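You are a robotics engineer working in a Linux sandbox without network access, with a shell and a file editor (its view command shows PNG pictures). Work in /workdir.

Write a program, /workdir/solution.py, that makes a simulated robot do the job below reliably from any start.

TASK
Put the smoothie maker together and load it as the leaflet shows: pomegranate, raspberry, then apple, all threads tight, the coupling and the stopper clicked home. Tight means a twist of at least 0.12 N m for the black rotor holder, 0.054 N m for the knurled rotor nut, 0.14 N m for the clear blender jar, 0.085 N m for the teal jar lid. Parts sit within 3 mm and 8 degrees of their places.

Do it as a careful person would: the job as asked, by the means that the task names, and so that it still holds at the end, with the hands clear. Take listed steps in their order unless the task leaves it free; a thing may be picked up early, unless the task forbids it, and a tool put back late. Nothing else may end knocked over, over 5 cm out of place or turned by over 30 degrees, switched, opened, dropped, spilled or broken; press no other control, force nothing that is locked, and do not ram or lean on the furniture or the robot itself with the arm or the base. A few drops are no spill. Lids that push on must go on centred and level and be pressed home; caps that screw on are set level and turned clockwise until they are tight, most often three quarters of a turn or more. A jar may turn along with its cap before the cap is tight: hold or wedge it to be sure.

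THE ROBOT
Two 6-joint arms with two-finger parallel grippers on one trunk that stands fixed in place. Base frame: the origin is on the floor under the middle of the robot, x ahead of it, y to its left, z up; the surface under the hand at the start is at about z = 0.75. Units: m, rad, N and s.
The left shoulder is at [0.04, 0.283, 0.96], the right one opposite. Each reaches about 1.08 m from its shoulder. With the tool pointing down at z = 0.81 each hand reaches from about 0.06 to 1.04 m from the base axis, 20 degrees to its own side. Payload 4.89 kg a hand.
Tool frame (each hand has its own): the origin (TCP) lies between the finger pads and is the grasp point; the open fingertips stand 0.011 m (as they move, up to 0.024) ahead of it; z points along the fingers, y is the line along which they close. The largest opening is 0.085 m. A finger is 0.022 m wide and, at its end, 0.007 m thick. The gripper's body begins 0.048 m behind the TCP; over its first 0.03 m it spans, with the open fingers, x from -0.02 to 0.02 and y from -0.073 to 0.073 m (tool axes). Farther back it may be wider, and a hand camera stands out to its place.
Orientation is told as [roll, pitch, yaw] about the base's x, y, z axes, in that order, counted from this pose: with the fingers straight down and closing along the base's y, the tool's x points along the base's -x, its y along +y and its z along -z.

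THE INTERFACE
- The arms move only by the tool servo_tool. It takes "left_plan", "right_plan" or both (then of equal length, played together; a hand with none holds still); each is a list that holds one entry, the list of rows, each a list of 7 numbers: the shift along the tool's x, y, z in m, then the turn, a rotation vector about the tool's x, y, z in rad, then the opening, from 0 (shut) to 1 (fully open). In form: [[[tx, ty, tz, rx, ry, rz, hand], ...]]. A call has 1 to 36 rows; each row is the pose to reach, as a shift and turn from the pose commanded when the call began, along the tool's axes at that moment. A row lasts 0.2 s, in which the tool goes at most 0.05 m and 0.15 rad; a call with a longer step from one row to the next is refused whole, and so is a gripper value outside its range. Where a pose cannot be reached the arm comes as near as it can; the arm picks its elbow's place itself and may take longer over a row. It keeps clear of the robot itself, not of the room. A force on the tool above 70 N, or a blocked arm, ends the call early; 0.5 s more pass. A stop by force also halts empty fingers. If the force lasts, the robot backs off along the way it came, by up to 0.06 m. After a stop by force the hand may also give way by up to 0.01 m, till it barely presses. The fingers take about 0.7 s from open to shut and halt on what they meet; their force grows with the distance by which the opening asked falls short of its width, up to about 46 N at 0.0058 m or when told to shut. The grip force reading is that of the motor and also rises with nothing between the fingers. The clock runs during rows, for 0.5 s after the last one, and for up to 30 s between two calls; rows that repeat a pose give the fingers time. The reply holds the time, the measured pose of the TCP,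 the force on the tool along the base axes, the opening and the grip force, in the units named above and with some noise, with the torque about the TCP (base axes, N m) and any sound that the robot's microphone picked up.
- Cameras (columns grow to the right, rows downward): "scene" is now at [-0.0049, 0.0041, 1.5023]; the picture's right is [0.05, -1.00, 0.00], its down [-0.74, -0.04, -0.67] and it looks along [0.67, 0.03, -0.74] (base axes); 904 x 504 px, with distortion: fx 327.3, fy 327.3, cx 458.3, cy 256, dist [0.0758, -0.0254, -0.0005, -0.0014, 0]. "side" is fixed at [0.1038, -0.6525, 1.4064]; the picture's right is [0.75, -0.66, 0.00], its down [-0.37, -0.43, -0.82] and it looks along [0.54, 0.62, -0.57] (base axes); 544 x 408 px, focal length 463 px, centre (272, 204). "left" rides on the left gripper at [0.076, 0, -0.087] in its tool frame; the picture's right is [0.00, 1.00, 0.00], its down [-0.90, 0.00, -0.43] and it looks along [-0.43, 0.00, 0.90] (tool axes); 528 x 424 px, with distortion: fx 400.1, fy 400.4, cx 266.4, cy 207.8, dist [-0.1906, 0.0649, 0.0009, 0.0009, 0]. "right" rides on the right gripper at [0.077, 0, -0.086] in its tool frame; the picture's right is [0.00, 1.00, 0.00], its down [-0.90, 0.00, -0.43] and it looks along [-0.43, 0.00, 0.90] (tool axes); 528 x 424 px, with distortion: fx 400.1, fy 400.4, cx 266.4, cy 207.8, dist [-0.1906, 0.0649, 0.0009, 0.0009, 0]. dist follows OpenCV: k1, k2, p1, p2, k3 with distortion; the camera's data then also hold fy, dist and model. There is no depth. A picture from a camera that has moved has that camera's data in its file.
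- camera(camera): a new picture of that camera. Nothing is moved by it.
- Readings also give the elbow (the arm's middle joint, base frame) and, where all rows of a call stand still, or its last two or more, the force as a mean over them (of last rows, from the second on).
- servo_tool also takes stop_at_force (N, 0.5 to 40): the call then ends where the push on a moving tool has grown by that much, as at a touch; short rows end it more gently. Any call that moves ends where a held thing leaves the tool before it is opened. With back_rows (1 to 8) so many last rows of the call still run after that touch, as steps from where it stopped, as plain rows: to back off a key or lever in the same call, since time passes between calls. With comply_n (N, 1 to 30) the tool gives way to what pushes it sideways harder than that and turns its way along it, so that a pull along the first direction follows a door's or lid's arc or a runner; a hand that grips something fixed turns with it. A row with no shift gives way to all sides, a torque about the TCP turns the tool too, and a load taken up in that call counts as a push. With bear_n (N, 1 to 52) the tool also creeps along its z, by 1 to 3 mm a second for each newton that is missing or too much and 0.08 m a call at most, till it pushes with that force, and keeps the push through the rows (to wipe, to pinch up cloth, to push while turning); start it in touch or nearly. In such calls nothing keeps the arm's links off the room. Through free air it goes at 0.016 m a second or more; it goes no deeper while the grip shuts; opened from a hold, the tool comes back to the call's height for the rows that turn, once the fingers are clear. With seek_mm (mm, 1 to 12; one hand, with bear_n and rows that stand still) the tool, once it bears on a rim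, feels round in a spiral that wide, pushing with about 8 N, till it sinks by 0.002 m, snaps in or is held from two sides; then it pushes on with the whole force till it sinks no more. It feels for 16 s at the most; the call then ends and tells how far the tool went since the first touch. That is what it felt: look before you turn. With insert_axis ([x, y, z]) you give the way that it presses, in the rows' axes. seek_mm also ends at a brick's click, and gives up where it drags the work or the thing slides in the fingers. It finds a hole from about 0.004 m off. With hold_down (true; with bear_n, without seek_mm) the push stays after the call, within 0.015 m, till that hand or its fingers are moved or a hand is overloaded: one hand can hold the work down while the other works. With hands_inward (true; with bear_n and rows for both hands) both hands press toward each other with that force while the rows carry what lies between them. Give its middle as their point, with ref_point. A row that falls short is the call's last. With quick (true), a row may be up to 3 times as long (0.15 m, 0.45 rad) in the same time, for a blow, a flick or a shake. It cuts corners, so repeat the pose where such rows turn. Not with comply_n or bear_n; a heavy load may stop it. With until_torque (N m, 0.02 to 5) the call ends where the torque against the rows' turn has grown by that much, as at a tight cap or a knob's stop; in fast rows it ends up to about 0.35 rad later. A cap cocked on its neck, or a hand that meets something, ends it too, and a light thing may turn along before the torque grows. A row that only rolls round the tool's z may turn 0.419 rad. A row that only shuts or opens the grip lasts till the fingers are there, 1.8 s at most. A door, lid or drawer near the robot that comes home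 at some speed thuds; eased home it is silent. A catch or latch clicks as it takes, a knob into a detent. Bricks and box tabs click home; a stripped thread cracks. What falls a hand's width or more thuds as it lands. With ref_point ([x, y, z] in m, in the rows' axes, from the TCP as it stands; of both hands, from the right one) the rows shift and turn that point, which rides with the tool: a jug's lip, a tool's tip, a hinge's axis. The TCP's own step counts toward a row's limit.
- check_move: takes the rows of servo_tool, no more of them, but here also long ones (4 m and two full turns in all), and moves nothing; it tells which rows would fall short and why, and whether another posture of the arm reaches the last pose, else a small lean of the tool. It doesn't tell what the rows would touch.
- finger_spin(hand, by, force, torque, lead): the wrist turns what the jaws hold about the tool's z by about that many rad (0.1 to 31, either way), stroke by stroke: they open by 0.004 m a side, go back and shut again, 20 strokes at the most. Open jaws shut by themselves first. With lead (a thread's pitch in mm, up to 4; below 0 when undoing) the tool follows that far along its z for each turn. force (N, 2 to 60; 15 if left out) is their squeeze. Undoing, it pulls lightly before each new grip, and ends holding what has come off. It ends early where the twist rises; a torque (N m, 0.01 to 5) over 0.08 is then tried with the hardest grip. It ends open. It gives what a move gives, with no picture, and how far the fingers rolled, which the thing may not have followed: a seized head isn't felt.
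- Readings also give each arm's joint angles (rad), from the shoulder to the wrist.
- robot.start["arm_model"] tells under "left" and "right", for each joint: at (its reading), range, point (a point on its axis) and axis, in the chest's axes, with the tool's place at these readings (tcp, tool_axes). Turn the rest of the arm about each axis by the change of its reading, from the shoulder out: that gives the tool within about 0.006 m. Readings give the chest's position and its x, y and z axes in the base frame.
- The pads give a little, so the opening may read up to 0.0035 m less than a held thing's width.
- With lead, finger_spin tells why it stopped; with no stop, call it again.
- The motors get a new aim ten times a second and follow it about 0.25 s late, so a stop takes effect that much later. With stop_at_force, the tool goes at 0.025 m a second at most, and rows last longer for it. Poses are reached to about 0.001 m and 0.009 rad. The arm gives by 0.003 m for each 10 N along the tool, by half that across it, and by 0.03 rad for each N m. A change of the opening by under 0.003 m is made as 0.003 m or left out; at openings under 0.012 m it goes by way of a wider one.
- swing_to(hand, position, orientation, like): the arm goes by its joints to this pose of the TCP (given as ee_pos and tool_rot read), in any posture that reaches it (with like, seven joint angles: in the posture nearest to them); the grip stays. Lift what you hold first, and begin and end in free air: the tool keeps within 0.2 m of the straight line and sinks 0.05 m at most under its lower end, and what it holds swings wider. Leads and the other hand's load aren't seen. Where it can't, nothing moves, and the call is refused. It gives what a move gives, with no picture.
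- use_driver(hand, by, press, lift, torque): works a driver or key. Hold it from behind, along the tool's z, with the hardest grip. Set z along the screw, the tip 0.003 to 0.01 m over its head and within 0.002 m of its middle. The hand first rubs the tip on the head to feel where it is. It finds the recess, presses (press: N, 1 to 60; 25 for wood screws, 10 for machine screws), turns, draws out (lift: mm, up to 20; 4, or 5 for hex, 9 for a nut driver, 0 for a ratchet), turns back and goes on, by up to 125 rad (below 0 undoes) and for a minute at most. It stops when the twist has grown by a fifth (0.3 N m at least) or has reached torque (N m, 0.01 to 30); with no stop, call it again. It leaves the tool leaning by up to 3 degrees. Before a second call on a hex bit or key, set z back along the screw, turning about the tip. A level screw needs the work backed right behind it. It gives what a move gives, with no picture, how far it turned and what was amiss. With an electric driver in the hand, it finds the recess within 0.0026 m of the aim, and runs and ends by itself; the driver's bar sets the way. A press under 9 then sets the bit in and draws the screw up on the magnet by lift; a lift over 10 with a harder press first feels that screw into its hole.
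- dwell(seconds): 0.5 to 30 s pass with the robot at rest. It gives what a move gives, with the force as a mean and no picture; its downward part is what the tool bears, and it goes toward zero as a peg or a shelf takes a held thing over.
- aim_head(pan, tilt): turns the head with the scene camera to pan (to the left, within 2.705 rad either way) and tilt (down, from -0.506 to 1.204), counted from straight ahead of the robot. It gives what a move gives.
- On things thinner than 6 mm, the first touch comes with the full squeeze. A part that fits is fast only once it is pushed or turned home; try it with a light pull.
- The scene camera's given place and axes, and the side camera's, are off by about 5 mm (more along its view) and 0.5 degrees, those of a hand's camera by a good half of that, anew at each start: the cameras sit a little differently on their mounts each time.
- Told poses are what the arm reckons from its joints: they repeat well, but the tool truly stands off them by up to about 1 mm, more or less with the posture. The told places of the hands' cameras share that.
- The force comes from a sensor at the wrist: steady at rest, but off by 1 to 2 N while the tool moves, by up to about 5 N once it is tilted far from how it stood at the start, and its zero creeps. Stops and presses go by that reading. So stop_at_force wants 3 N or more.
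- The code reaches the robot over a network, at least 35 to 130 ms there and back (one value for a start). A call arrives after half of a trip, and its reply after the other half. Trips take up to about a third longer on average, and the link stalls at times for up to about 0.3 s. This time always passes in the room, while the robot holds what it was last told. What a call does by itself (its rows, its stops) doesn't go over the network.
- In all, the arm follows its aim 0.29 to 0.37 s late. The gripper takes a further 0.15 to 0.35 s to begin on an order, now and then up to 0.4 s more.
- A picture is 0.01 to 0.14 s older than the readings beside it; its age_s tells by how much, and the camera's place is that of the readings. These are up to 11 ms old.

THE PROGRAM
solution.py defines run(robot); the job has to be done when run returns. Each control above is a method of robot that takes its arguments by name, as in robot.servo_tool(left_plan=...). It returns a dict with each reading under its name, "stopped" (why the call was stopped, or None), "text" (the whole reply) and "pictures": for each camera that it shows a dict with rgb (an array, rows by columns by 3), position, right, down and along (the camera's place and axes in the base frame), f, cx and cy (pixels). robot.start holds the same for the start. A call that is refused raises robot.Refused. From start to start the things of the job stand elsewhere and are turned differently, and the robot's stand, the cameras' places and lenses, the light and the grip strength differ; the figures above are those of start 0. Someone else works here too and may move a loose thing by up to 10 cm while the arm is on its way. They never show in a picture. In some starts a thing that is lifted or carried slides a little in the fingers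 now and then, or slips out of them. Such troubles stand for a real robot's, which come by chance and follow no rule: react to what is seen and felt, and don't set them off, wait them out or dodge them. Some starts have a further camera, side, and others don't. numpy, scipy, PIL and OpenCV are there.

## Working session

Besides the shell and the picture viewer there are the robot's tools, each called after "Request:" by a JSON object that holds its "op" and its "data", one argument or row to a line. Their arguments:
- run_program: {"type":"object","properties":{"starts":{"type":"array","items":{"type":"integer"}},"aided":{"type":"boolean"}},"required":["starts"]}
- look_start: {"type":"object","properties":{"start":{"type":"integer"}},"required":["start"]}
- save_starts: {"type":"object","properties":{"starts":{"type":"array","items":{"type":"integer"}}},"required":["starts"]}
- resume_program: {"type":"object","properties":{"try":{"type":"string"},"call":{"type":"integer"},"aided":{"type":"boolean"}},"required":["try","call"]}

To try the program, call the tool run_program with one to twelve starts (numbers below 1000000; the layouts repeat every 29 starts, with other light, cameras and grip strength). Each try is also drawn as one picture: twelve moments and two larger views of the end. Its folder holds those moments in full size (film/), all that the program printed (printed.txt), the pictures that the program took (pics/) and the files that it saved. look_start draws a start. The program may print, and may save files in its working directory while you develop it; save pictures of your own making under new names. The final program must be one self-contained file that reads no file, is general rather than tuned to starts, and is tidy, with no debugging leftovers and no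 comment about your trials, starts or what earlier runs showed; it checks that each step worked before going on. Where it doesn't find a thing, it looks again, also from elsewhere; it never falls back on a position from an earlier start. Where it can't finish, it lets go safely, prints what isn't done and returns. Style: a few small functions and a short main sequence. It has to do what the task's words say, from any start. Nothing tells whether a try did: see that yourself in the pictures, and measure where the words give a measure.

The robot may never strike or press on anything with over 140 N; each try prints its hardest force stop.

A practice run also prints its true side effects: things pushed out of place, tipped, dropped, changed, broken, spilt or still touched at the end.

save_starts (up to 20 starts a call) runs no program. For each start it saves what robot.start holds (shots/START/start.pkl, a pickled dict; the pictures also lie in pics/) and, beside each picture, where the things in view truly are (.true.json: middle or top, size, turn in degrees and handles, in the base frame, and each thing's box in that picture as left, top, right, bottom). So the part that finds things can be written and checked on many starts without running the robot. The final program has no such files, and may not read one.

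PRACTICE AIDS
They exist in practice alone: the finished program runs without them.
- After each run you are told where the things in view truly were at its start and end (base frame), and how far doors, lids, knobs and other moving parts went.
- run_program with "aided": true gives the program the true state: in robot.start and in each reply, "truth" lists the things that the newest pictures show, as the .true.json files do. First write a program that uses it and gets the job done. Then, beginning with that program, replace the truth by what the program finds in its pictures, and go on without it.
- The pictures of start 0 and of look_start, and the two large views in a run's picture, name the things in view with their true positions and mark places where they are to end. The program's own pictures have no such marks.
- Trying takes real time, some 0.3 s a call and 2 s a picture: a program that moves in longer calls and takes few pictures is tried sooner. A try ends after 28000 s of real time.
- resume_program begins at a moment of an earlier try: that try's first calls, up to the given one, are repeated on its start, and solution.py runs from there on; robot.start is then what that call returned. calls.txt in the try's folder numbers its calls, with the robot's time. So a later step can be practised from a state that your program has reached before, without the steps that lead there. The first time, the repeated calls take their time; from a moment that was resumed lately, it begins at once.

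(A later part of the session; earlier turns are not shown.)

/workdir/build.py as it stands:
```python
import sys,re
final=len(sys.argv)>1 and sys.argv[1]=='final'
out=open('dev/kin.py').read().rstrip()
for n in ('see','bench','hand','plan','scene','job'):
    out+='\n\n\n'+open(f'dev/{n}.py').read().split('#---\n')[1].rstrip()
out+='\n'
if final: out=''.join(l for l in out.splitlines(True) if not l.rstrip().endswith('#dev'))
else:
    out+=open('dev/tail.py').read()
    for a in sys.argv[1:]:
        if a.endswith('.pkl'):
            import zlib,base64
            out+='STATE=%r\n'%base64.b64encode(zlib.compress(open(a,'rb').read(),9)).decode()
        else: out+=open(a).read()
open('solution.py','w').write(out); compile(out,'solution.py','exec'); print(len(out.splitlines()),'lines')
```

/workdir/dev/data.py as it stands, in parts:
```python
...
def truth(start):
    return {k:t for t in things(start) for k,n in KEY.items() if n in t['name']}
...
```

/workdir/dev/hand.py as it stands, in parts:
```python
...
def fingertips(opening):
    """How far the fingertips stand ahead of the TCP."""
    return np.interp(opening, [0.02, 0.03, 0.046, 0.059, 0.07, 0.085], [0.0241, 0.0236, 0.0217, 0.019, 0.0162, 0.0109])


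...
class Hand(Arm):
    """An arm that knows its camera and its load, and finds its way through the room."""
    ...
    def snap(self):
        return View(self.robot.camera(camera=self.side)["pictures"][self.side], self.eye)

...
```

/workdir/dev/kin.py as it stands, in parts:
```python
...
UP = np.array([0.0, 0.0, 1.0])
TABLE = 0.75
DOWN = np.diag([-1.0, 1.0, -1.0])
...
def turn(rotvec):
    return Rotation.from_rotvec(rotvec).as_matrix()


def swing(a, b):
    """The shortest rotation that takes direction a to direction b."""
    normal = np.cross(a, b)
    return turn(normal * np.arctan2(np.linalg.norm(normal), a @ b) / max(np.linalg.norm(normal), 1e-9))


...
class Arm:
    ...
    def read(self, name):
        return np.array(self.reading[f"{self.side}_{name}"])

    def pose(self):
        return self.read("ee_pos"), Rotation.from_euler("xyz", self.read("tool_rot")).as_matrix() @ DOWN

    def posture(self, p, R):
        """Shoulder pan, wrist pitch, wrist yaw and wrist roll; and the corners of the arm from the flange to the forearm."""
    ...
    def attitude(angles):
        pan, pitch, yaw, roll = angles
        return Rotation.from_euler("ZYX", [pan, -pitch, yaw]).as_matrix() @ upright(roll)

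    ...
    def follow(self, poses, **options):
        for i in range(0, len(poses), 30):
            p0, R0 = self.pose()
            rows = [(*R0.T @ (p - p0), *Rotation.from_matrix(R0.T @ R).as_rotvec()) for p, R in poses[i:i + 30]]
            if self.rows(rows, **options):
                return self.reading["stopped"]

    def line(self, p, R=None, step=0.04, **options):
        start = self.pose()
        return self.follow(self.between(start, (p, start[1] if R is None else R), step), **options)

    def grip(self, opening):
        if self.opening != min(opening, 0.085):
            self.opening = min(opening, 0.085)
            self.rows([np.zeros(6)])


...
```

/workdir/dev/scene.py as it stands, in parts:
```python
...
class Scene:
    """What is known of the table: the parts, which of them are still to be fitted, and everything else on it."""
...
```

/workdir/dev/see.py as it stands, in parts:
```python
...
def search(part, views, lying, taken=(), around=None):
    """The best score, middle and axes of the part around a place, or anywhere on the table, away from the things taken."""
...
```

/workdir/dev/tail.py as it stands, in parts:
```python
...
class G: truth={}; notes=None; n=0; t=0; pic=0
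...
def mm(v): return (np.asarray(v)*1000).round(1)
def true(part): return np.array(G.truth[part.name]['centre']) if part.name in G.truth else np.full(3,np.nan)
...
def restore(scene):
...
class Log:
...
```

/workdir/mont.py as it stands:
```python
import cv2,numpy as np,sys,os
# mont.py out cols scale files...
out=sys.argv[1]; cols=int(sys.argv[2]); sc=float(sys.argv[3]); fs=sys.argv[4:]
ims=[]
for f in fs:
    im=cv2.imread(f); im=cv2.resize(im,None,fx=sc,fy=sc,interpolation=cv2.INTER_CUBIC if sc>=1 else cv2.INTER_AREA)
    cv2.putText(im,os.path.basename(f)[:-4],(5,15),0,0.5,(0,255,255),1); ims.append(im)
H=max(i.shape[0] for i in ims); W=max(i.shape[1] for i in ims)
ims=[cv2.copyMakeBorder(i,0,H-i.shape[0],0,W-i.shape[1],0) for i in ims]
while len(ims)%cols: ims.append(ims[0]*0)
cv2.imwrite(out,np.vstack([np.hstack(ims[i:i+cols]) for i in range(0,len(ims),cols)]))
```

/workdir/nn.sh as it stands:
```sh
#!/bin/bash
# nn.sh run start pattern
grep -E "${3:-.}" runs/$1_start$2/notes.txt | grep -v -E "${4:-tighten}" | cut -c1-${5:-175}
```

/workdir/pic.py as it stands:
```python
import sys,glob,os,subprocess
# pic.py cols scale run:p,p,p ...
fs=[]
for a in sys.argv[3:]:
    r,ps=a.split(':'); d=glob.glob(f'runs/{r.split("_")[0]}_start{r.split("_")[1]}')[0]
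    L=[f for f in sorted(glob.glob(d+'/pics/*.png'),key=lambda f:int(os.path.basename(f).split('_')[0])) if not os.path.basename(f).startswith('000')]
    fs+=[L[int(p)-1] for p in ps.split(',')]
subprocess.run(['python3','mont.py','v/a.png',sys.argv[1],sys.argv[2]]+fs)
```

```bash
cd /workdir; for s in 0 1 3 6 7 9 10 12; do python3 - $s <<'E'
import re,sys
prev={};o=[]
for l in open(f'runs/045_start{sys.argv[1]}/log.txt'):
    m=re.search(r' n1 g(\d+) ([LR]) .* w([\d.]+)',l)
    if m:
        g,h,w=int(m[1]),m[2],float(m[3])*1000
        if g<prev.get(h,85) and g>25 : o.append(f'{h}{g}:{w:.1f}')
        prev[h]=g
print(sys.argv[1],' '.join(o[:22]))
E
done
cat > dev/x2.py <<'E'

def tell(hand,tag):
    hand.snap(); t=G.truth['ring']; p,R=hand.pose(); c=np.array(t['centre'])
    print(tag,'seat',mm(R.T@(c-G.truth['base']['centre']+UP*(0.788-0.843))*[1,1,-1]),'hand',mm(R.T@(c-p)),'tilt',t['tilt'],'w',hand.read('gripper_width'),hand.read('finger_force'),'F',hand.read('ft_force'),'STOP' if hand.reading['stopped'] else '')
def exact(hand,p,R):
    hand.line(p,R,step=0.01); hand.line(p,R)
W=0.0575
def run(robot):
    robot=Log(robot); scene=Scene([Hand(robot,s) for s in ('left','right')]); restore(scene)
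    hand=scene.hands[0]; hand.opening=0.02; q,R=hand.pose(); R=swing(R[:,2],-UP)@R; ring=scene.parts['ring']
    hand.snap(); c=true(ring); hand.grip(0.066); off=fingertips(W)-0.002; tips=fingertips(W)
    exact(hand,np.append(c[:2],TABLE+0.0005+tips),R); hand.grip(W); tell(hand,'grip')
    hand.line(hand.pose()[0]+UP*0.01,step=0.002); tell(hand,'lift')
    hand.line(np.append(c[:2],0.93)); a=true(scene.base); R=hand.attitude([hand.posture(a,DOWN)[0][0],0,0,1.5]); hand.line(np.append(a[:2],0.93),R); tell(hand,'over')
    for ex,ey in EXP:
        print('err',ex,ey); p,_=hand.pose(); d=(true(ring)-p); at=lambda foot,e=R[:,0]*ex/1000+R[:,1]*ey/1000: np.append(a[:2]-d[:2],TABLE+foot+0.0025-d[2])+e
        exact(hand,at(0.108),R); tell(hand,' above')
        hand.line(at(0.099),step=0.001); tell(hand,' mid')
        hand.line(at(0.093),step=0.001); tell(hand,' low')
        hand.line(at(0.125),step=0.003); tell(hand,' up')
        if true(ring)[2]<0.865: break
EXP=[(0,0),(0,1),(1,0),(0,-1.5),(-1.5,0),(1.5,1.5)]
E
python3 build.py dev/x2.py runs/045_start3/scene215.pkl
```

```text
0 L40:40.1 L73:72.7 R34:34.1 R73:73.2 R54:53.5 R40:40.3 R35:35.3 R73:73.2 R50:49.9 R60:60.0 R60:60.5 R60:60.5 R73:73.2 R30:29.5 L39:39.1 L39:39.1
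1 R84:85.2 R84:85.2
3 R60:60.5 R73:73.1 R73:73.1 L34:34.6 L73:73.1 L54:54.4 L39:39.2
6 L34:34.5 R60:60.5 R60:60.1 R39:38.7 L73:73.2 L34:34.5 L34:34.5
7 L73:73.2 L40:40.0 R60:60.5 L73:73.2 R34:34.0 L73:73.2 L54:53.5 L40:40.8 R35:35.5 L73:73.2 L50:50.0 R60:60.5 R60:60.5 R60:60.5 R73:73.2 R30:30.0 R39:38.7
9 R60:60.4 R60:60.4 L60:60.4 L73:73.3 R73:73.3 R73:73.3 L34:35.0 L73:73.0 L54:54.3 L40:40.7 L35:35.3 L73:73.3 L50:49.8 R60:60.4 R60:60.4 L60:60.4 R60:60.0 L60:60.4 R73:73.3 R30:30.4 L39:38.8
10 R60:60.4 L73:73.3 R73:73.3 L34:34.7 R73:73.3 L54:54.5
12 L40:40.8 R60:60.4 L73:72.7 R73:73.2 R34:34.8 R34:34.3
1187 lines
```

Request:
{"op": "resume_program", "data": {
  "try": "045_start3",
  "call": 223,
  "aided": true
}}

```text
start 3: the program ran to its end; ended at 500 s after 31 calls; force stops 0; side effects: none; picture: runs/051_start3/film.png
truly, at the start (base frame, m): white motor base middle [0.767, -0.001, 0.788], turned -91.0 degrees; pink sealing ring middle [0.815, 0.223, 0.768], turned -99.0 degrees; steel rotor middle [0.905, 0.21, 0.771], turned -99.0 degrees; frozen pomegranate puck middle [0.903, -0.233, 0.763], turned 11.0 degrees; frozen raspberry puck middle [0.599, -0.038, 0.763], turned -103.0 degrees; frozen apple puck middle [0.754, -0.153, 0.77], turned -109.0 degrees; orange drive coupling middle [0.735, 0.198, 0.757], turned -37.0 degrees; black rotor holder middle [0.527, 0.159, 0.777], turned -57.0 degrees; knurled rotor nut middle [0.857, 0.135, 0.756], turned 39.0 degrees; clear blender jar middle [0.907, 0.035, 0.779], turned -94.0 degrees; teal jar lid middle [0.643, 0.104, 0.76], turned -128.0 degrees; white stopper middle [0.767, 0.12, 0.759], turned 159.0 degrees; red bottle cap middle [0.68, -0.295, 0.758], turned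 -90.0 degrees; pink bottle cap middle [0.68, -0.365, 0.758], turned -90.0 degrees; pink bottle cap middle [0.745, -0.295, 0.758], turned -90.0 degrees; small drying board middle [0.857, 0.217, 0.76], turned -99.0 degrees
truly, at the end (base frame, m): white motor base middle [0.767, -0.001, 0.788], turned -91.0 degrees; pink sealing ring middle [0.767, -0.001, 0.847], turned -58.0 degrees; steel rotor middle [0.903, 0.21, 0.771], turned -98.0 degrees; frozen pomegranate puck middle [0.903, -0.233, 0.763], turned 11.0 degrees; frozen raspberry puck middle [0.599, -0.038, 0.763], turned -103.0 degrees; frozen apple puck middle [0.62, -0.221, 0.763], turned -109.0 degrees; orange drive coupling middle [0.767, -0.001, 0.823], turned 75.0 degrees; black rotor holder middle [0.767, -0.001, 0.844], turned -179.0 degrees; knurled rotor nut middle [0.857, 0.135, 0.756], turned 39.0 degrees; clear blender jar middle [0.601, 0.239, 0.811], turned 147.0 degrees; teal jar lid middle [0.643, 0.104, 0.76], turned -128.0 degrees; white stopper middle [0.767, 0.12, 0.759], turned 159.0 degrees; long white plate middle [0.8, -0.13, 0.753], turned -90.0 degrees; small drying board middle [0.857, 0.217, 0.76], turned -99.0 degrees; smoothie maker leaflet middle [1.065, -0.096, 0.883], turned -91.0 degrees; pomegranate shot bottle middle [0.82, -0.295, 0.79], turned -90.0 degrees
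grip seat [ 64.3 281.4 -89.2] hand [ 0.8  0.2 16.4] tilt 0 w 0.058 0.4 F [ 0.8 -0.6  0. ] 
lift seat [ 64.4 281.4 -80.2] hand [ 0.8  0.2 17.4] tilt 0 w 0.058 0.3 F [ 0.2 -0.6 -0.7] 
over seat [ 2.2  0.4 69. ] hand [ 1.8 -0.5 16.8] tilt 0 w 0.058 0.1 F [ 0.2 -0.8 -0.5] 
err 0 0
 above seat [-0.5 -1.  17. ] hand [ 1.5 -0.9 17. ] tilt 0 w 0.058 0.2 F [ 0.2 -0.4  0.5] 
 mid seat [-0. -0.  8.] hand [ 2.  -0.2 17.3] tilt 1 w 0.058 0.1 F [ 0.3 -0.4  0.2] 
 low seat [-0. -0.  2.] hand [ 1.7 -0.4 17.4] tilt 1 w 0.058 0.2 F [ 0.5 -0.2  0. ] 
 up seat [-0.1 -0.1 34. ] hand [ 1.9 -0.5 17.6] tilt 1 w 0.058 0.2 F [ 0.4 -0.4 -0.6] 
err 0 1
 above seat [-0.5  1.3 18. ] hand [ 1.5 -0.5 17. ] tilt 1 w 0.058 0.3 F [ 0.5 -0.6  0.2] 
 mid seat [-0.9  0.4  9. ] hand [ 0.9 -0.7 17.4] tilt 6 w 0.058 0.7 F [ 1.2 -1.   0.4] 
 low seat [-0. -0.  5.] hand [ 1.6 -0.6 14.9] tilt 8 w 0.058 1.0 F [ 1.  -0.4  0.6] 
 up seat [-0. -0.  4.] hand [ 1.6 -2.  47.9] tilt 7 w 0.0576 0.1 F [ 0.4 -0.4 -0.8]
```

```bash
cd /workdir; ls runs/004_start0/pics | grep png | tr '\n' ' '; python3 pic.py 2 1 004_0:10,13
```

```text
000_left.png 000_right.png 000_scene.png 000_side.png 003_right.png 006_right.png 008_right.png 010_right.png 013_right.png 015_right.png 017_right.png 021_left.png 023_left.png 026_left.png 028_left.png 030_left.png 033_left.png 035_left.png 038_left.png 
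```

View /workdir/v/a.png

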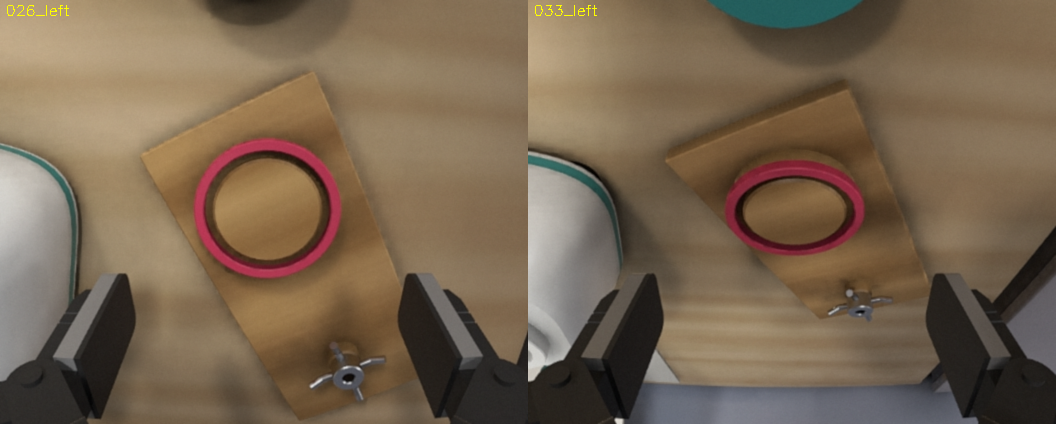

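```bash
cd /workdir; cat > dev/x2.py <<'E'

def tell(hand,tag):
    hand.snap(); t=G.truth['ring']; p,R=hand.pose(); c=np.array(t['centre'])
    print(tag,'seat',mm(R0.T@(c-G.truth['base']['centre']+UP*(0.788-0.843))*[1,1,-1]),'hand',mm(R.T@(c-p)),'tilt',t['tilt'],'w',hand.read('gripper_width'),hand.read('finger_force'),'STOP' if hand.reading['stopped'] else '')
def exact(hand,p,R):
    hand.line(p,R,step=0.01); hand.line(p,R)
W=0.057
R0=np.eye(3)
def run(robot):
    global R0
    robot=Log(robot); scene=Scene([Hand(robot,s) for s in ('left','right')]); restore(scene)
    hand=scene.hands[0]; hand.opening=0.02; q,R=hand.pose(); R=swing(R[:,2],-UP)@R; ring=scene.parts['ring']
    hand.snap(); c=true(ring); hand.grip(0.066); tips=fingertips(W)
    exact(hand,np.append(c[:2],TABLE+0.0005+tips),R); hand.grip(W); tell(hand,'grip')
    hand.line(hand.pose()[0]+UP*0.01,step=0.002)
    hand.line(np.append(c[:2],0.93)); a=true(scene.base); R0=R=hand.attitude([hand.posture(a,DOWN)[0][0],0,0,1.5]); hand.line(np.append(a[:2],0.93),R); tell(hand,'over')
    for ex,ey in EXP:
        print('err',ex,ey); p,Rh=hand.pose(); d=Rh.T@(true(ring)-p); d[1]=0; e=R[:,0]*ex/1000+R[:,1]*ey/1000; far=R[:,0]
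        def at(tilt,s,foot):
            Q=turn(np.cross(UP,far)*tilt)@R; return np.append(a[:2],TABLE+foot+0.0025)+e+far*s-Q@d,Q
        def way(*legs):
            hand.follow([at(*k) for u,v,n in legs for k in np.linspace(u,v,n+1)[1:]])
        A,B,C,D,E=(0.2,0.004,0.118),(0.2,0.004,0.1045),(0.2,-0.003,0.1045),(0,-0.003,0.0995),(0,-0.003,0.097)
        exact(hand,*at(*A)); way((A,B,5)); tell(hand,' down'); way((B,C,5)); tell(hand,' pull'); way((C,D,6)); tell(hand,' level'); way((D,E,3)); tell(hand,' in')
        hand.line(at(0,-0.0025,0.125)[0],step=0.003); tell(hand,' up')
        if true(ring)[2]<0.865: break
EXP=[(0,0),(2,1),(-2,-1),(0,1.5),(0,-2),(0,2.5)]
E
python3 build.py dev/x2.py runs/045_start3/scene215.pkl
```

```text
1192 lines
```

Request:
{"op": "resume_program", "data": {
  "try": "045_start3",
  "call": 223,
  "aided": true
}}

```text
start 3: the program crashed; ended at 488 s after 21 calls; force stops 0; side effects: none; picture: runs/052_start3/film.png
truly, at the start (base frame, m): white motor base middle [0.767, -0.001, 0.788], turned -91.0 degrees; pink sealing ring middle [0.815, 0.223, 0.768], turned -99.0 degrees; steel rotor middle [0.905, 0.21, 0.771], turned -99.0 degrees; frozen pomegranate puck middle [0.903, -0.233, 0.763], turned 11.0 degrees; frozen raspberry puck middle [0.599, -0.038, 0.763], turned -103.0 degrees; frozen apple puck middle [0.754, -0.153, 0.77], turned -109.0 degrees; orange drive coupling middle [0.735, 0.198, 0.757], turned -37.0 degrees; black rotor holder middle [0.527, 0.159, 0.777], turned -57.0 degrees; knurled rotor nut middle [0.857, 0.135, 0.756], turned 39.0 degrees; clear blender jar middle [0.907, 0.035, 0.779], turned -94.0 degrees; teal jar lid middle [0.643, 0.104, 0.76], turned -128.0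 degrees; white stopper middle [0.767, 0.12, 0.759], turned 159.0 degrees; red bottle cap middle [0.68, -0.295, 0.758], turned -90.0 degrees; pink bottle cap middle [0.68, -0.365, 0.758], turned -90.0 degrees; pink bottle cap middle [0.745, -0.295, 0.758], turned -90.0 degrees; small drying board middle [0.857, 0.217, 0.76], turned -99.0 degrees
truly, at the end (base frame, m): white motor base middle [0.767, -0.001, 0.788], turned -91.0 degrees; pink sealing ring middle [0.702, 0.28, 0.752], turned -124.0 degrees; steel rotor middle [0.903, 0.21, 0.771], turned -98.0 degrees; frozen pomegranate puck middle [0.903, -0.233, 0.763], turned 11.0 degrees; frozen raspberry puck middle [0.599, -0.038, 0.763], turned -103.0 degrees; frozen apple puck middle [0.62, -0.221, 0.763], turned -109.0 degrees; black rotor holder middle [0.767, -0.001, 0.844], turned -179.0 degrees; clear blender jar middle [0.601, 0.239, 0.811], turned 147.0 degrees; teal jar lid middle [0.643, 0.104, 0.76], turned -128.0 degrees; white stopper middle [0.767, 0.12, 0.759], turned 159.0 degrees; red bottle cap middle [0.68, -0.295, 0.758], turned -90.0 degrees; pink bottle cap middle [0.745, -0.295, 0.758], turned -90.0 degrees; pomegranate shot bottle middle [0.82, -0.295, 0.79], turned -90.0 degrees; pink bottle cap middle [0.68, -0.365, 0.758], turned -90.0 degrees; long white plate middle [0.8, -0.13, 0.753], turned -90.0 degrees; yellow bottle cap middle [0.745, -0.365, 0.758], turned -90.0 degrees
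grip seat [-65. 281.  90.] hand [-0.7  0.  17. ] tilt 0 w 0.0569 0.1 
over seat [-225.8  179.5  -91. ] hand [-226.8  179.4  177.9] tilt 0 w 0.0569 0.0 
err 0 0
 down seat [-225.8  179.5  -91. ] hand [-400.5  176.8  307.2] tilt 0 w 0.0569 0.1 
 pull seat [-225.8  179.5  -91. ] hand [-404.1  176.5  307.5] tilt 0 w 0.0569 0.1 
 level seat [-225.8  179.5  -91. ] hand [-408.9  176.8  304.6] tilt 0 w 0.0569 0.1 
Traceback (most recent call last):
  File "solution.py", line 1188, in run
    exact(hand,*at(*A)); way((A,B,5)); tell(hand,' down'); way((B,C,5)); tell(hand,' pull'); way((C,D,6)); tell(hand,' level'); way((D,E,3)); tell(hand,' in')
                                                                                                                                ~~~^^^^^^^^^
  File "solution.py", line 1186, in way
    hand.follow([at(*k) for u,v,n in legs for k in np.linspace(u,v,n+1)[1:]])
    ~~~~~~~~~~~^^^^^^^^^^^^^^^^^^^^^^^^^^^^^^^^^^^^^^^^^^^^^^^^^^^^^^^^^^^^^^
  File "solution.py", line 90, in follow
    if self.rows(rows, **options):
       ~~~~~~~~~^^^^^^^^^^^^^^^^^
  File "solution.py", line 83, in rows
    self.reading = self.robot.servo_tool(**{f"{self.side}_plan": [plan]}, **options)
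                   ~~~~~~~~~~~~~~~~~~~~~^^^^^^^^^^^^^^^^^^^^^^^^^^^^^^^^^^^^^^^^^^^^
  File "solution.py", line 1143, in call
    rep=fn(**kw); G.n+=1; G.pic+=name=='camera'
Refused: row 1 steps farther than a row can; nothing moved
```

```bash
cd /workdir; for s in 9 0 7; do echo == $s; ./nn.sh 045 $s " set | seek |tight|probe|check|>>|TROUBLE|trace (jar|lid)" "loose|survey|ring|coupling|holder" 165; done
```

```text
== 9
[193 t414 p45] >> ['stopped in row 3 (right hand): the held thing left the tool; the commanded pose is now the measured one']
[193 t414 p45] TROUBLE the right hand was stopped: stopped in row 3 (right hand): the held thing left the tool; the commanded pose is now the measured one ['work', '
[284 t606 p70] >> ['the left tool went since the first touch: [-0.0013, 0.0003, -0.0022]', 'stopped in row 4 (left hand): it sank and bears again, or is held from tw
[284 t606 p70] seek foot 0.0706 [-1.7,0.5] stopped in row 4 (left hand): it sank and bears again, or is held from
[290 t616 p70] >> ['heard: snap']
[316 t659 p75] >> ['the left tool went since the first touch: [0.0014, -0.0001, -0.0037]', 'stopped in row 4 (left hand): it sank and bears again, or is held from tw
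[316 t659 p75] seek foot 0.0691 [0.6,-0.1] stopped in row 4 (left hand): it sank and bears again, or is held from
[327 t678 p75]   tight [0.14,0.15,0.16,0.18,0.2,0.2,0.21] -0.430 0.849 [-0.8,-0.3,5.0]
[400 t809 p85] set rotor left foot 0.1043 [0.2,0.5] [-0.1,-1.7,1.2] -0.010
[407 t817 p86] check rotor 0.61 [-0.6,-0.0,0.0] e[-0.2,0.4,0.0] 0
[429 t852 p91] set nut left foot 0.1199 [0.5,-0.2] [-0.4,-0.6,0.8] -0.010
[430 t860 p91] >> ['the left tool went since the first touch: [0.0001, -0.0003, 0.0]', 'stopped in row 4 (left hand): it sank and bears again, or is held from two si
[430 t860 p91] seek foot 0.1199 [0.7,-0.6] stopped in row 4 (left hand): it sank and bears again, or is held from
[516 t1095 p91]   tight [0.05,0.05,0.06,0.06,0.07,0.07,0.07,0.07,0.08,0.07,0.08,0.19] -0.720 0.890 [-2.3,-0.2,6.1]
[522 t1106 p91] probe nut -0.0008 -0.0009 [-2.2,0.4,6.2] 
[548 t1144 p96] set jar left foot 0.1011 [0.3,0.4] [-0.4,0.8,1.2] -0.020
[549 t1161 p96] seek foot 0.1025 [5.3,-2.0] None
[569 t1216 p96]   tight [0.06,0.14,0.19,0.2,0.33,0.49] -2.320 0.962 [-1.7,-2.6,6.0]
[575 t1228 p96] probe jar -0.0004 -0.0005 [-1.9,-0.5,5.6] 
[605 t1278 p102] trace jar 0.62 [0.0,-0.8,0.0] e[1.0,-1.9,0.5]
[609 t1282 p103] TROUBLE the pomegranate has slid in the fingers ['work', 'mount', 'set_on']
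[675 t1403 p124] trace jar 0.71 [0.0,-0.0,0.0] e[-1.1,0.2,0.5]
[681 t1412 p125] set pomegranate left foot 0.2032 [0.2,-0.1] [-0.8,-0.2,1.3] -0.010
[682 t1413 p125] >> ['heard: thud']
[688 t1420 p126] check pomegranate 0.81 [-1.2,0.3,0.0] e[0.2,0.2,0.0] 0
[708 t1460 p130] trace jar 0.68 [0.0,-0.0,0.0] e[1.0,-1.9,0.5]
[714 t1469 p131] set raspberry right foot 0.2033 [0.2,0.3] [-0.8,-0.2,1.8] 0.000
[721 t1477 p132] check raspberry 0.89 [-1.5,2.4,0.0] e[2.1,-3.6,0.0] 0
[741 t1517 p136] trace jar 0.78 [0.0,-0.0,0.0] e[-1.0,0.2,0.5]
[747 t1526 p137] set apple left foot 0.2026 [-0.4,-0.0] [-1.3,0.0,1.4] -0.030
[754 t1534 p138] check apple 0.75 [3.0,-2.1,0.0] e[-3.4,1.1,1.0] 0
[774 t1574 p142] trace jar 0.64 [0.0,-0.0,0.0] e[0.7,-2.0,0.5]
[780 t1582 p143] set lid right foot 0.2170 [-0.1,-0.1] [-0.7,0.0,1.4] -0.010
[781 t1600 p143] seek foot 0.2155 [-4.3,1.0] None
[805 t1652 p143]   tight [0.06,0.08,0.1,0.1,0.11,0.11,0.13,0.14,0.13,0.16] -0.270 0.990 [3.9,0.2,5.5]
[811 t1664 p143] probe lid -0.0016 -0.0017 [-0.8,0.1,5.7] 
[832 t1704 p147] trace lid 0.88 [0.0,0.4,0.0] e[-1.1,-0.2,1.5]
[838 t1712 p148] set stopper left foot 0.2290 [0.7,-0.4] [-0.1,-0.1,-0.7] -0.020
[839 t1729 p148] seek foot 0.2251 [-0.3,-5.1] None
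[845 t1742 p148] >> ['heard: snap']
[845 t1742 p148] probe stopper -0.0006 -0.0021 [-3.6,1.9,34.4] ['heard: snap']
== 0
[155 t338 p39] >> ['the right tool went since the first touch: [-0.0007, -0.0004, -0.0024]', 'stopped in row 4 (right hand): it sank and bears again, or is held from
[155 t338 p39] seek foot 0.0704 [-0.2,-0.1] stopped in row 4 (right hand): it sank and bears again, or is held fro
[161 t349 p39] >> ['heard: snap']
[187 t391 p44] >> ['the right tool went since the first touch: [0.0007, -0.0001, -0.0037]', 'stopped in row 4 (right hand): it sank and bears again, or is held from 
[187 t391 p44] seek foot 0.0687 [0.7,0.4] stopped in row 4 (right hand): it sank and bears again, or is held fro
[199 t412 p44]   tight [0.12,0.14,0.15,0.15,0.17,0.19,0.21,0.21] -0.420 0.850 [-0.4,-0.3,3.8]
[271 t538 p54] set rotor right foot 0.1198 [0.9,1.0] [4.6,1.6,-0.9] 0.000
[272 t547 p54] >> ['the right tool went since the first touch: [0.0015, 0.0008, 0.0]', 'stopped in row 4 (right hand): it sank and bears again, or is held from two s
[272 t547 p54] seek foot 0.1041 [2.4,1.6] stopped in row 4 (right hand): it sank and bears again, or is held fro
[279 t555 p55] check rotor 0.59 [-1.2,3.9,0.0] e[-0.1,-4.5,0.0] 0
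[301 t593 p60] set nut right foot 0.1212 [-0.0,0.3] [0.5,0.2,1.3] -0.020
[302 t604 p60] >> ['the right tool went since the first touch: [0.0022, -0.0003, -0.0025]', 'stopped in row 4 (right hand): it sank and bears again, or is held from 
[302 t604 p60] seek foot 0.1188 [2.3,0.2] stopped in row 4 (right hand): it sank and bears again, or is held fro
[386 t833 p60]   tight [0.05,0.05,0.05,0.07,0.09,0.11,0.08] -0.510 0.890 [-0.1,-0.3,5.5]
[392 t845 p60] probe nut -0.0003 -0.0004 [0.3,0.1,4.8] 
[418 t882 p65] set jar right foot 0.1072 [-0.7,-0.0] [0.5,0.2,-1.1] -0.010
[419 t900 p65] seek foot 0.1018 [3.9,2.2] None
[441 t953 p65]   tight [0.19,0.2,0.19,0.28,0.45] -2.100 0.962 [-0.8,-4.5,7.0]
[447 t964 p65] probe jar 0.0000 -0.0001 [0.3,0.2,6.5] 
[466 t998 p69] trace jar 0.67 [-0.4,-0.0,0.0] e[-1.6,-0.3,0.5]
[472 t1006 p70] set pomegranate right foot 0.2031 [-0.1,-0.2] [0.6,-0.2,1.2] -0.010
[479 t1014 p71] check pomegranate 0.82 [0.3,3.0,0.0] e[-2.9,-3.6,0.0] 0
[495 t1040 p75] trace jar 0.73 [-0.4,0.4,0.0] e[-1.7,-0.2,0.5]
[501 t1049 p76] set raspberry right foot 0.2030 [0.4,0.4] [1.1,0.1,1.3] -0.010
[508 t1057 p77] check raspberry 0.87 [1.2,-0.9,0.0] e[-2.3,1.3,0.0] 0
[524 t1083 p81] trace jar 0.71 [-0.4,-0.0,0.0] e[-1.7,-0.6,0.5]
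[530 t1092 p82] set apple right foot 0.2029 [0.1,0.1] [1.5,0.9,1.5] 0.000
[537 t1100 p83] check apple 0.72 [-2.1,0.6,0.0] e[-0.7,-0.4,1.0] 0
[553 t1126 p87] trace jar 0.70 [0.0,-0.0,0.0] e[-1.7,-0.1,0.5]
[559 t1133 p88] set lid right foot 0.2172 [0.6,0.0] [1.7,0.3,1.0] -0.020
[560 t1151 p88] seek foot 0.2153 [-4.4,-0.3] None
[590 t1226 p88]   tight [0.02,0.09,0.09,0.11,0.11,0.12,0.13,0.14,0.15] 1.770 0.989 [-2.3,-2.2,5.4]
[596 t1238 p88] probe lid -0.0016 -0.0016 [1.1,0.1,5.7] 
[618 t1279 p92] trace lid 0.87 [0.0,-0.0,0.0] e[0.9,0.5,1.5]
[618 t1279 p92] TROUBLE the left hand finds no way ['work', 'mount', 'set_on', 'travel']
[685 t1405 p113] trace lid 0.86 [-0.8,-0.0,0.0] e[0.7,0.5,1.5]
[685 t1405 p113] TROUBLE the left hand finds no way ['work', 'mount', 'set_on', 'travel']
== 7
[203 t428 p47] >> ['the right tool went since the first touch: [0.0011, 0.0004, -0.0051]', 'stopped in row 4 (right hand): it sank and bears again, or is held from t
[203 t428 p47] seek foot 0.0706 [1.2,0.4] stopped in row 4 (right hand): it sank and bears again, or is held fro
[209 t438 p47] >> ['heard: snap']
[249 t511 p52]   tight [0.12,0.15,0.16,0.16,0.17,0.18,0.2,0.22] -0.450 0.850 [-1.2,1.2,6.4]
[321 t632 p62] set rotor left foot 0.1207 [-0.8,0.4] [-0.4,0.4,0.2] 0.040
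[322 t635 p62] >> ['the left tool went since the first touch: [-0.0009, -0.0002, -0.0164]', 'stopped in row 4 (left hand): it sank and bears again, or is held from t
[322 t635 p62] seek foot 0.1043 [-1.7,0.2] stopped in row 4 (left hand): it sank and bears again, or is held from
[329 t643 p63] check rotor 0.59 [0.9,-0.9,0.0] e[-0.7,2.2,0.0] 0
[356 t690 p68] set nut right foot 0.1211 [0.6,-0.5] [1.4,0.9,0.4] 0.000
[357 t698 p68] >> ['the right tool went since the first touch: [-0.0002, -0.0014, -0.0025]', 'stopped in row 4 (right hand): it sank and bears again, or is held from
[357 t698 p68] seek foot 0.1184 [0.5,-2.1] stopped in row 4 (right hand): it sank and bears again, or is held fro
[439 t915 p68]   tight [0.06,0.06,0.06,0.07,0.07,0.08,0.08,0.1] -0.560 0.892 [-1.5,0.3,7.1]
[445 t926 p68] probe nut -0.0008 -0.0010 [-0.4,0.2,5.2] 
[472 t970 p73] set jar left foot 0.1016 [-1.3,1.4] [-1.9,3.5,0.4] 0.030
[473 t987 p73] seek foot 0.1020 [0.8,4.7] None
[492 t1036 p73]   tight [0.14,0.19,0.2,0.21,0.49] -2.110 0.962 [-0.5,2.2,6.2]
[498 t1047 p73] probe jar -0.0001 -0.0002 [-0.7,2.3,4.5] 
[519 t1085 p77] trace jar 0.62 [-0.4,-0.0,0.0] e[0.3,-1.2,0.5]
[525 t1093 p78] set pomegranate right foot 0.2029 [-0.0,0.1] [0.8,1.1,0.1] -0.010
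[532 t1100 p79] check pomegranate 0.81 [0.6,-0.3,0.0] e[-0.8,-1.0,0.0] 0
[548 t1126 p83] trace jar 0.73 [0.0,-0.0,0.0] e[0.5,-1.0,0.5]
[554 t1134 p84] set raspberry right foot 0.2028 [0.0,-0.3] [0.8,-0.3,0.4] 0.000
[561 t1142 p85] check raspberry 0.89 [-1.5,-2.7,0.0] e[1.5,1.7,0.0] 0
[577 t1166 p89] trace jar 0.74 [0.0,-0.0,0.0] e[0.2,-1.3,0.5]
[583 t1174 p90] set apple right foot 0.2029 [-0.3,0.4] [1.0,1.3,0.7] 0.000
[590 t1182 p91] check apple 0.76 [-2.4,-3.3,0.0] e[1.9,2.1,1.0] 0
[606 t1207 p95] trace jar 0.72 [0.0,-0.0,0.0] e[0.2,-1.5,0.5]
[612 t1214 p96] set lid right foot 0.2171 [0.1,-0.7] [0.7,1.4,0.1] 0.000
[613 t1232 p96] seek foot 0.2151 [2.0,6.0] None
[633 t1279 p96]   tight [0.09,0.11,0.12,0.13,0.13,0.15] -0.430 0.990 [-3.1,2.4,5.9]
[639 t1290 p96] probe lid -0.0020 -0.0021 [0.9,2.2,5.0] 
[657 t1319 p100] trace lid 0.90 [0.0,-0.0,0.0] e[0.9,-1.0,1.5]
[663 t1326 p101] set stopper right foot 0.2299 [0.4,0.2] [1.2,1.3,-0.3] 0.010
[664 t1329 p101] >> ['the right tool went since the first touch: [0.0004, 0.0005, -0.005]', 'stopped in row 4 (right hand): it sank and bears again, or is held from 
[664 t1329 p101] seek foot 0.2249 [0.8,0.9] stopped in row 4 (right hand): it sank and bears again, or is held fro
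[670 t1340 p101] >> ['heard: snap']
[670 t1340 p101] probe stopper -0.0005 -0.0023 [0.0,-0.1,35.1] ['heard: snap']
[671 t1341 p101] TROUBLE the stopper is not home ['work', 'mount', 'probe']
```

```bash
cd /workdir; for s in 1 6 10 12; do echo == $s; ./nn.sh 045 $s " set | seek |probe|TROUBLE|gather" "loose|survey" 150; done; sed -n '188,196p' runs/045_start9/log.txt | cut -c1-170;  ./nn.sh 045 9 "sought|again" x 120 | head -20
```

```text
== 1
[75 t181 p24] TROUBLE the base is not in the grip ['work', 'work0', 'draw_nearer', 'take']
[128 t284 p42] TROUBLE the base is not in the grip ['work', 'work0', 'draw_nearer', 'take']
== 6
[208 t414 p48] TROUBLE the coupling is not in the grip ['work', 'mount', 'fetch', 'take']
[262 t518 p66] TROUBLE the coupling is not in the grip ['work', 'mount', 'fetch', 'take']
== 10
[185 t413 p43] set coupling left foot 0.0738 [-0.7,-0.5] [-0.2,-1.1,-0.6] 0.020
[186 t424 p43] seek foot 0.0708 [0.6,-0.7] stopped in row 4 (left hand): it sank and bears again, or is held from
[192 t435 p43] probe coupling 0.0047 -0.0010 [-11.0,9.1,45.4] ['heard: snap']
[220 t486 p48] set holder right foot 0.0692 [-0.4,-0.7] [0.6,-0.2,0.5] 0.000
[239 t519 p48] probe holder 0.0004 0.0004 [-0.6,0.2,5.3] 
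[266 t569 p53] set ring left foot 0.1026 [-0.2,0.1] [-0.3,-0.3,1.4] 0.020
[272 t585 p53] gather 0.0591 [-0.4,0.5,10.2] [-0.2,2.7,0.7]
[278 t601 p53] gather 0.0587 [0.0,-0.2,9.9] [-0.3,-0.5,0.7]
[284 t612 p53] probe ring 0.0056 0.0052 [0.3,3.9,11.4] 
[285 t613 p53] TROUBLE the left hand was stopped: stopped in row 2 (left hand): the held thing left the tool; the commanded pose is now the measured o
== 12
[189 t412 p44] TROUBLE the coupling is not in the grip ['work', 'mount', 'fetch', 'take']
[243 t517 p62] TROUBLE the coupling is not in the grip ['work', 'mount', 'fetch', 'take']
188 servo_  t404.2 n1 g73 R [0.4131,0.1163,0.826] [0.0,0.62,2.065] F[-0.4,0.0,1.4] T[0.1,0.01,0.02] w0.0733 
189 servo_ stop_at_force=6 t408.4 n17 g73 R [0.4264,0.0911,0.7866] [0.0,0.62,2.065] F[-0.9,0.0,0.9] T[0.04,-0.06,0.06] w0.0733 
190 servo_  t410.6 n1 g0 R [0.4265,0.0912,0.7867] [0.0,0.62,2.065] F[-0.7,-0.4,4.9] T[-0.2,-0.11,0.0] w0.0585 
191 camera camera=right 
192 servo_  t412.1 n3 g0 R [0.4264,0.0907,0.8061] [0.0,0.62,2.063] F[-0.7,0.2,-0.1] T[0.02,-0.03,0.03] w0.0585 
193 servo_  t413.5 n3 g0 R [0.4262,0.0905,0.9103] [-0.003,0.62,2.058] F[-0.5,0.3,0.2] T[-0.04,-0.04,0.0] w0.0255 ['stopped in row 3 (right hand): the held thing left the 
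194 servo_  t414.5 n1 g70 L [0.3205,0.6195,1.1204] [0.002,0.0,0.005] F[-0.6,-0.5,0.0] T[0.07,-0.1,0.01] w0.0703 
195 servo_  t415.5 n1 g70 L [0.3205,0.6195,1.1204] [0.002,0.0,0.005] F[-0.6,-0.5,-0.1] T[0.07,-0.09,0.0] w0.0703 
196 servo_  t416.5 n1 g70 L [0.3206,0.6197,1.1191] [0.002,0.0,0.005] F[-0.4,0.3,0.1] T[-0.04,-0.07,0.02] w0.0703 
[237 t488 p61] again coupling 0.63 0.62
[237 t488 p61] again lid 0.64 0.64
[237 t488 p61] again raspberry 0.70 0.68
[237 t488 p61] again pomegranate 0.62 0.59
[237 t488 p61] again apple 0.57 0.50
[237 t488 p61] again ring 0.47 0.38
[237 t488 p61] again holder 0.57 0.57
[237 t488 p61] again stopper 0.65 0.65
[237 t488 p61] again jar 0.56 0.00
[237 t488 p61] again nut 0.46 0.46
[237 t488 p61] again rotor 0.43 0.43
[237 t488 p61] sought jar 0.47 True [0.4322,0.0654,0.7794] e[0.2,-0.6,-0.6] 90
[284 t606 p70] >> ['the left tool went since the first touch: [-0.0013, 0.0003, -0.0022]', 'stopped in row 4 (left hand)
[284 t606 p70] seek foot 0.0706 [-1.7,0.5] stopped in row 4 (left hand): it sank and bears again, or is held from
[316 t659 p75] >> ['the left tool went since the first touch: [0.0014, -0.0001, -0.0037]', 'stopped in row 4 (left hand)
[316 t659 p75] seek foot 0.0691 [0.6,-0.1] stopped in row 4 (left hand): it sank and bears again, or is held from
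[430 t860 p91] >> ['the left tool went since the first touch: [0.0001, -0.0003, 0.0]', 'stopped in row 4 (left hand): it
[430 t860 p91] seek foot 0.1199 [0.7,-0.6] stopped in row 4 (left hand): it sank and bears again, or is held from
[658 t1366 p120] again lid 0.64 0.64
[658 t1366 p120] again raspberry 0.70 0.67
```

```bash
cd /workdir; sed -n '3,26p' runs/051_start3/log.txt | grep servo | cut -c1-110; cat dev/ld.py; cat dev/t10.py
```

```text
219 servo_  t466.2 n1 g66 L [0.7007,0.3062,0.826] [-0.002,0.0,0.009] F[0.5,-0.4,0.3] T[0.02,0.08,0.01] w0.0655
220 servo_  t468.4 n7 g66 L [0.7015,0.2801,0.7696] [0.005,0.002,0.002] F[0.8,-0.2,0.6] T[0.02,0.17,-0.01] w0.0
221 servo_  t469.4 n1 g66 L [0.7028,0.2798,0.7693] [0.005,0.002,0.002] F[0.7,-0.4,0.0] T[0.04,0.14,0.04] w0.06
222 servo_  t470.7 n1 g57 L [0.7028,0.2799,0.7694] [-0.003,0.001,0.002] F[0.8,-0.6,0.0] T[0.07,0.15,0.04] w0.0
224 servo_  t472.8 n6 g57 L [0.7028,0.2799,0.7794] [-0.003,0.001,0.002] F[0.2,-0.6,-0.7] T[0.07,0.03,0.01] w0.
226 servo_  t474.5 n4 g57 L [0.7008,0.28,0.9311] [-0.003,0.0,0.002] F[0.4,-0.4,-0.1] T[0.04,0.09,0.01] w0.058 
227 servo_  t478.3 n15 g57 L [0.7664,-0.0012,0.9288] [0.005,0.0,1.122] F[0.2,-0.8,-0.5] T[0.09,0.07,0.01] w0.0
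229 servo_  t480.3 n6 g57 L [0.7678,0.0008,0.8771] [-0.002,-0.004,1.131] F[0.4,-0.3,0.7] T[0.03,0.05,0.02] w0.
230 servo_  t481.3 n1 g57 L [0.7678,0.0007,0.877] [-0.003,-0.004,1.123] F[0.2,-0.4,0.5] T[0.04,0.03,0.03] w0.0
232 servo_  t484.0 n9 g57 L [0.7676,0.0008,0.8683] [-0.002,-0.004,1.123] F[0.3,-0.4,0.2] T[0.06,0.06,0.01] w0.
234 servo_  t486.3 n7 g57 L [0.7673,0.0007,0.8624] [-0.002,-0.004,1.123] F[0.5,-0.2,0.0] T[-0.01,0.11,0.03] w0
236 servo_  t489.3 n11 g57 L [0.7673,0.0009,0.8946] [-0.003,-0.004,1.123] F[0.4,-0.4,-0.6] T[0.05,0.06,0.03] w
238 servo_  t490.6 n2 g57 L [0.7663,0.0017,0.8779] [0.002,0.009,1.122] F[0.6,-0.1,-0.2] T[-0.04,0.1,0.03] w0.0
239 servo_  t491.6 n1 g57 L [0.7661,0.0016,0.878] [-0.003,-0.002,1.131] F[0.5,-0.6,0.2] T[0.02,0.1,0.04] w0.05
241 servo_  t494.3 n9 g57 L [0.7667,0.0011,0.8694] [-0.003,-0.002,1.131] F[1.2,-1.0,0.4] T[0.08,0.12,0.03] w0.
import sys,pickle,types,importlib.util
sys.path.insert(0,'/workdir/dev')
from job import *
import builtins,scene as _s,job as _j
class Fake:
    start={}
def load(f):
    d=pickle.load(open(f,'rb')); hs=[Hand(Fake,s) for s in ('left','right')]; sc=Scene(hs)
    for h,e,r in zip(hs,d['eyes'],d['readings']): h.eye.mount,h.eye.wood=e; h.reading=r
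    for n,(s,m,a) in d['parts'].items(): sc.parts[n].score,sc.parts[n].middle,sc.parts[n].axes=s,m,a
    sc.top,sc.clutter,sc.todo,sc.shifted=d['top'],d['clutter'],d['todo'],d['shifted']; return sc,d['truth']
def draw(sc,f='/workdir/v/b.png'):
    H=sc.heights(); im=cv2.applyColorMap(np.uint8(np.clip(H/0.12,0,1)**0.5*255),cv2.COLORMAP_JET); im[~sc.top]//=2
    cv2.imwrite(f,cv2.resize(im[130:520,130:670][::-1,::-1],None,fx=1.6,fy=1.6,interpolation=0))
import sys; sys.path.insert(0,'/workdir/dev')
import builtins; builtins.note=lambda *a:print(*a); builtins.err=builtins.tilt=builtins.mm=lambda *a:""
from ld import *; import data,time
sc,T=load('/workdir/runs/043_start0/scene221.pkl'); P=data.pics('/workdir/runs/043_start0'); P.sort(key=lambda d:int(d['file'].split('/')[-1].split('_')[0]))
V=[View(d,sc.hands[d['side']=='right'].eye) for d in P[37:53]]
t=time.time()
try: sc.learn(V)
except Trouble as e: print(e)
print(time.time()-t,sc.base.middle,np.degrees(sc.base.heading()))
```

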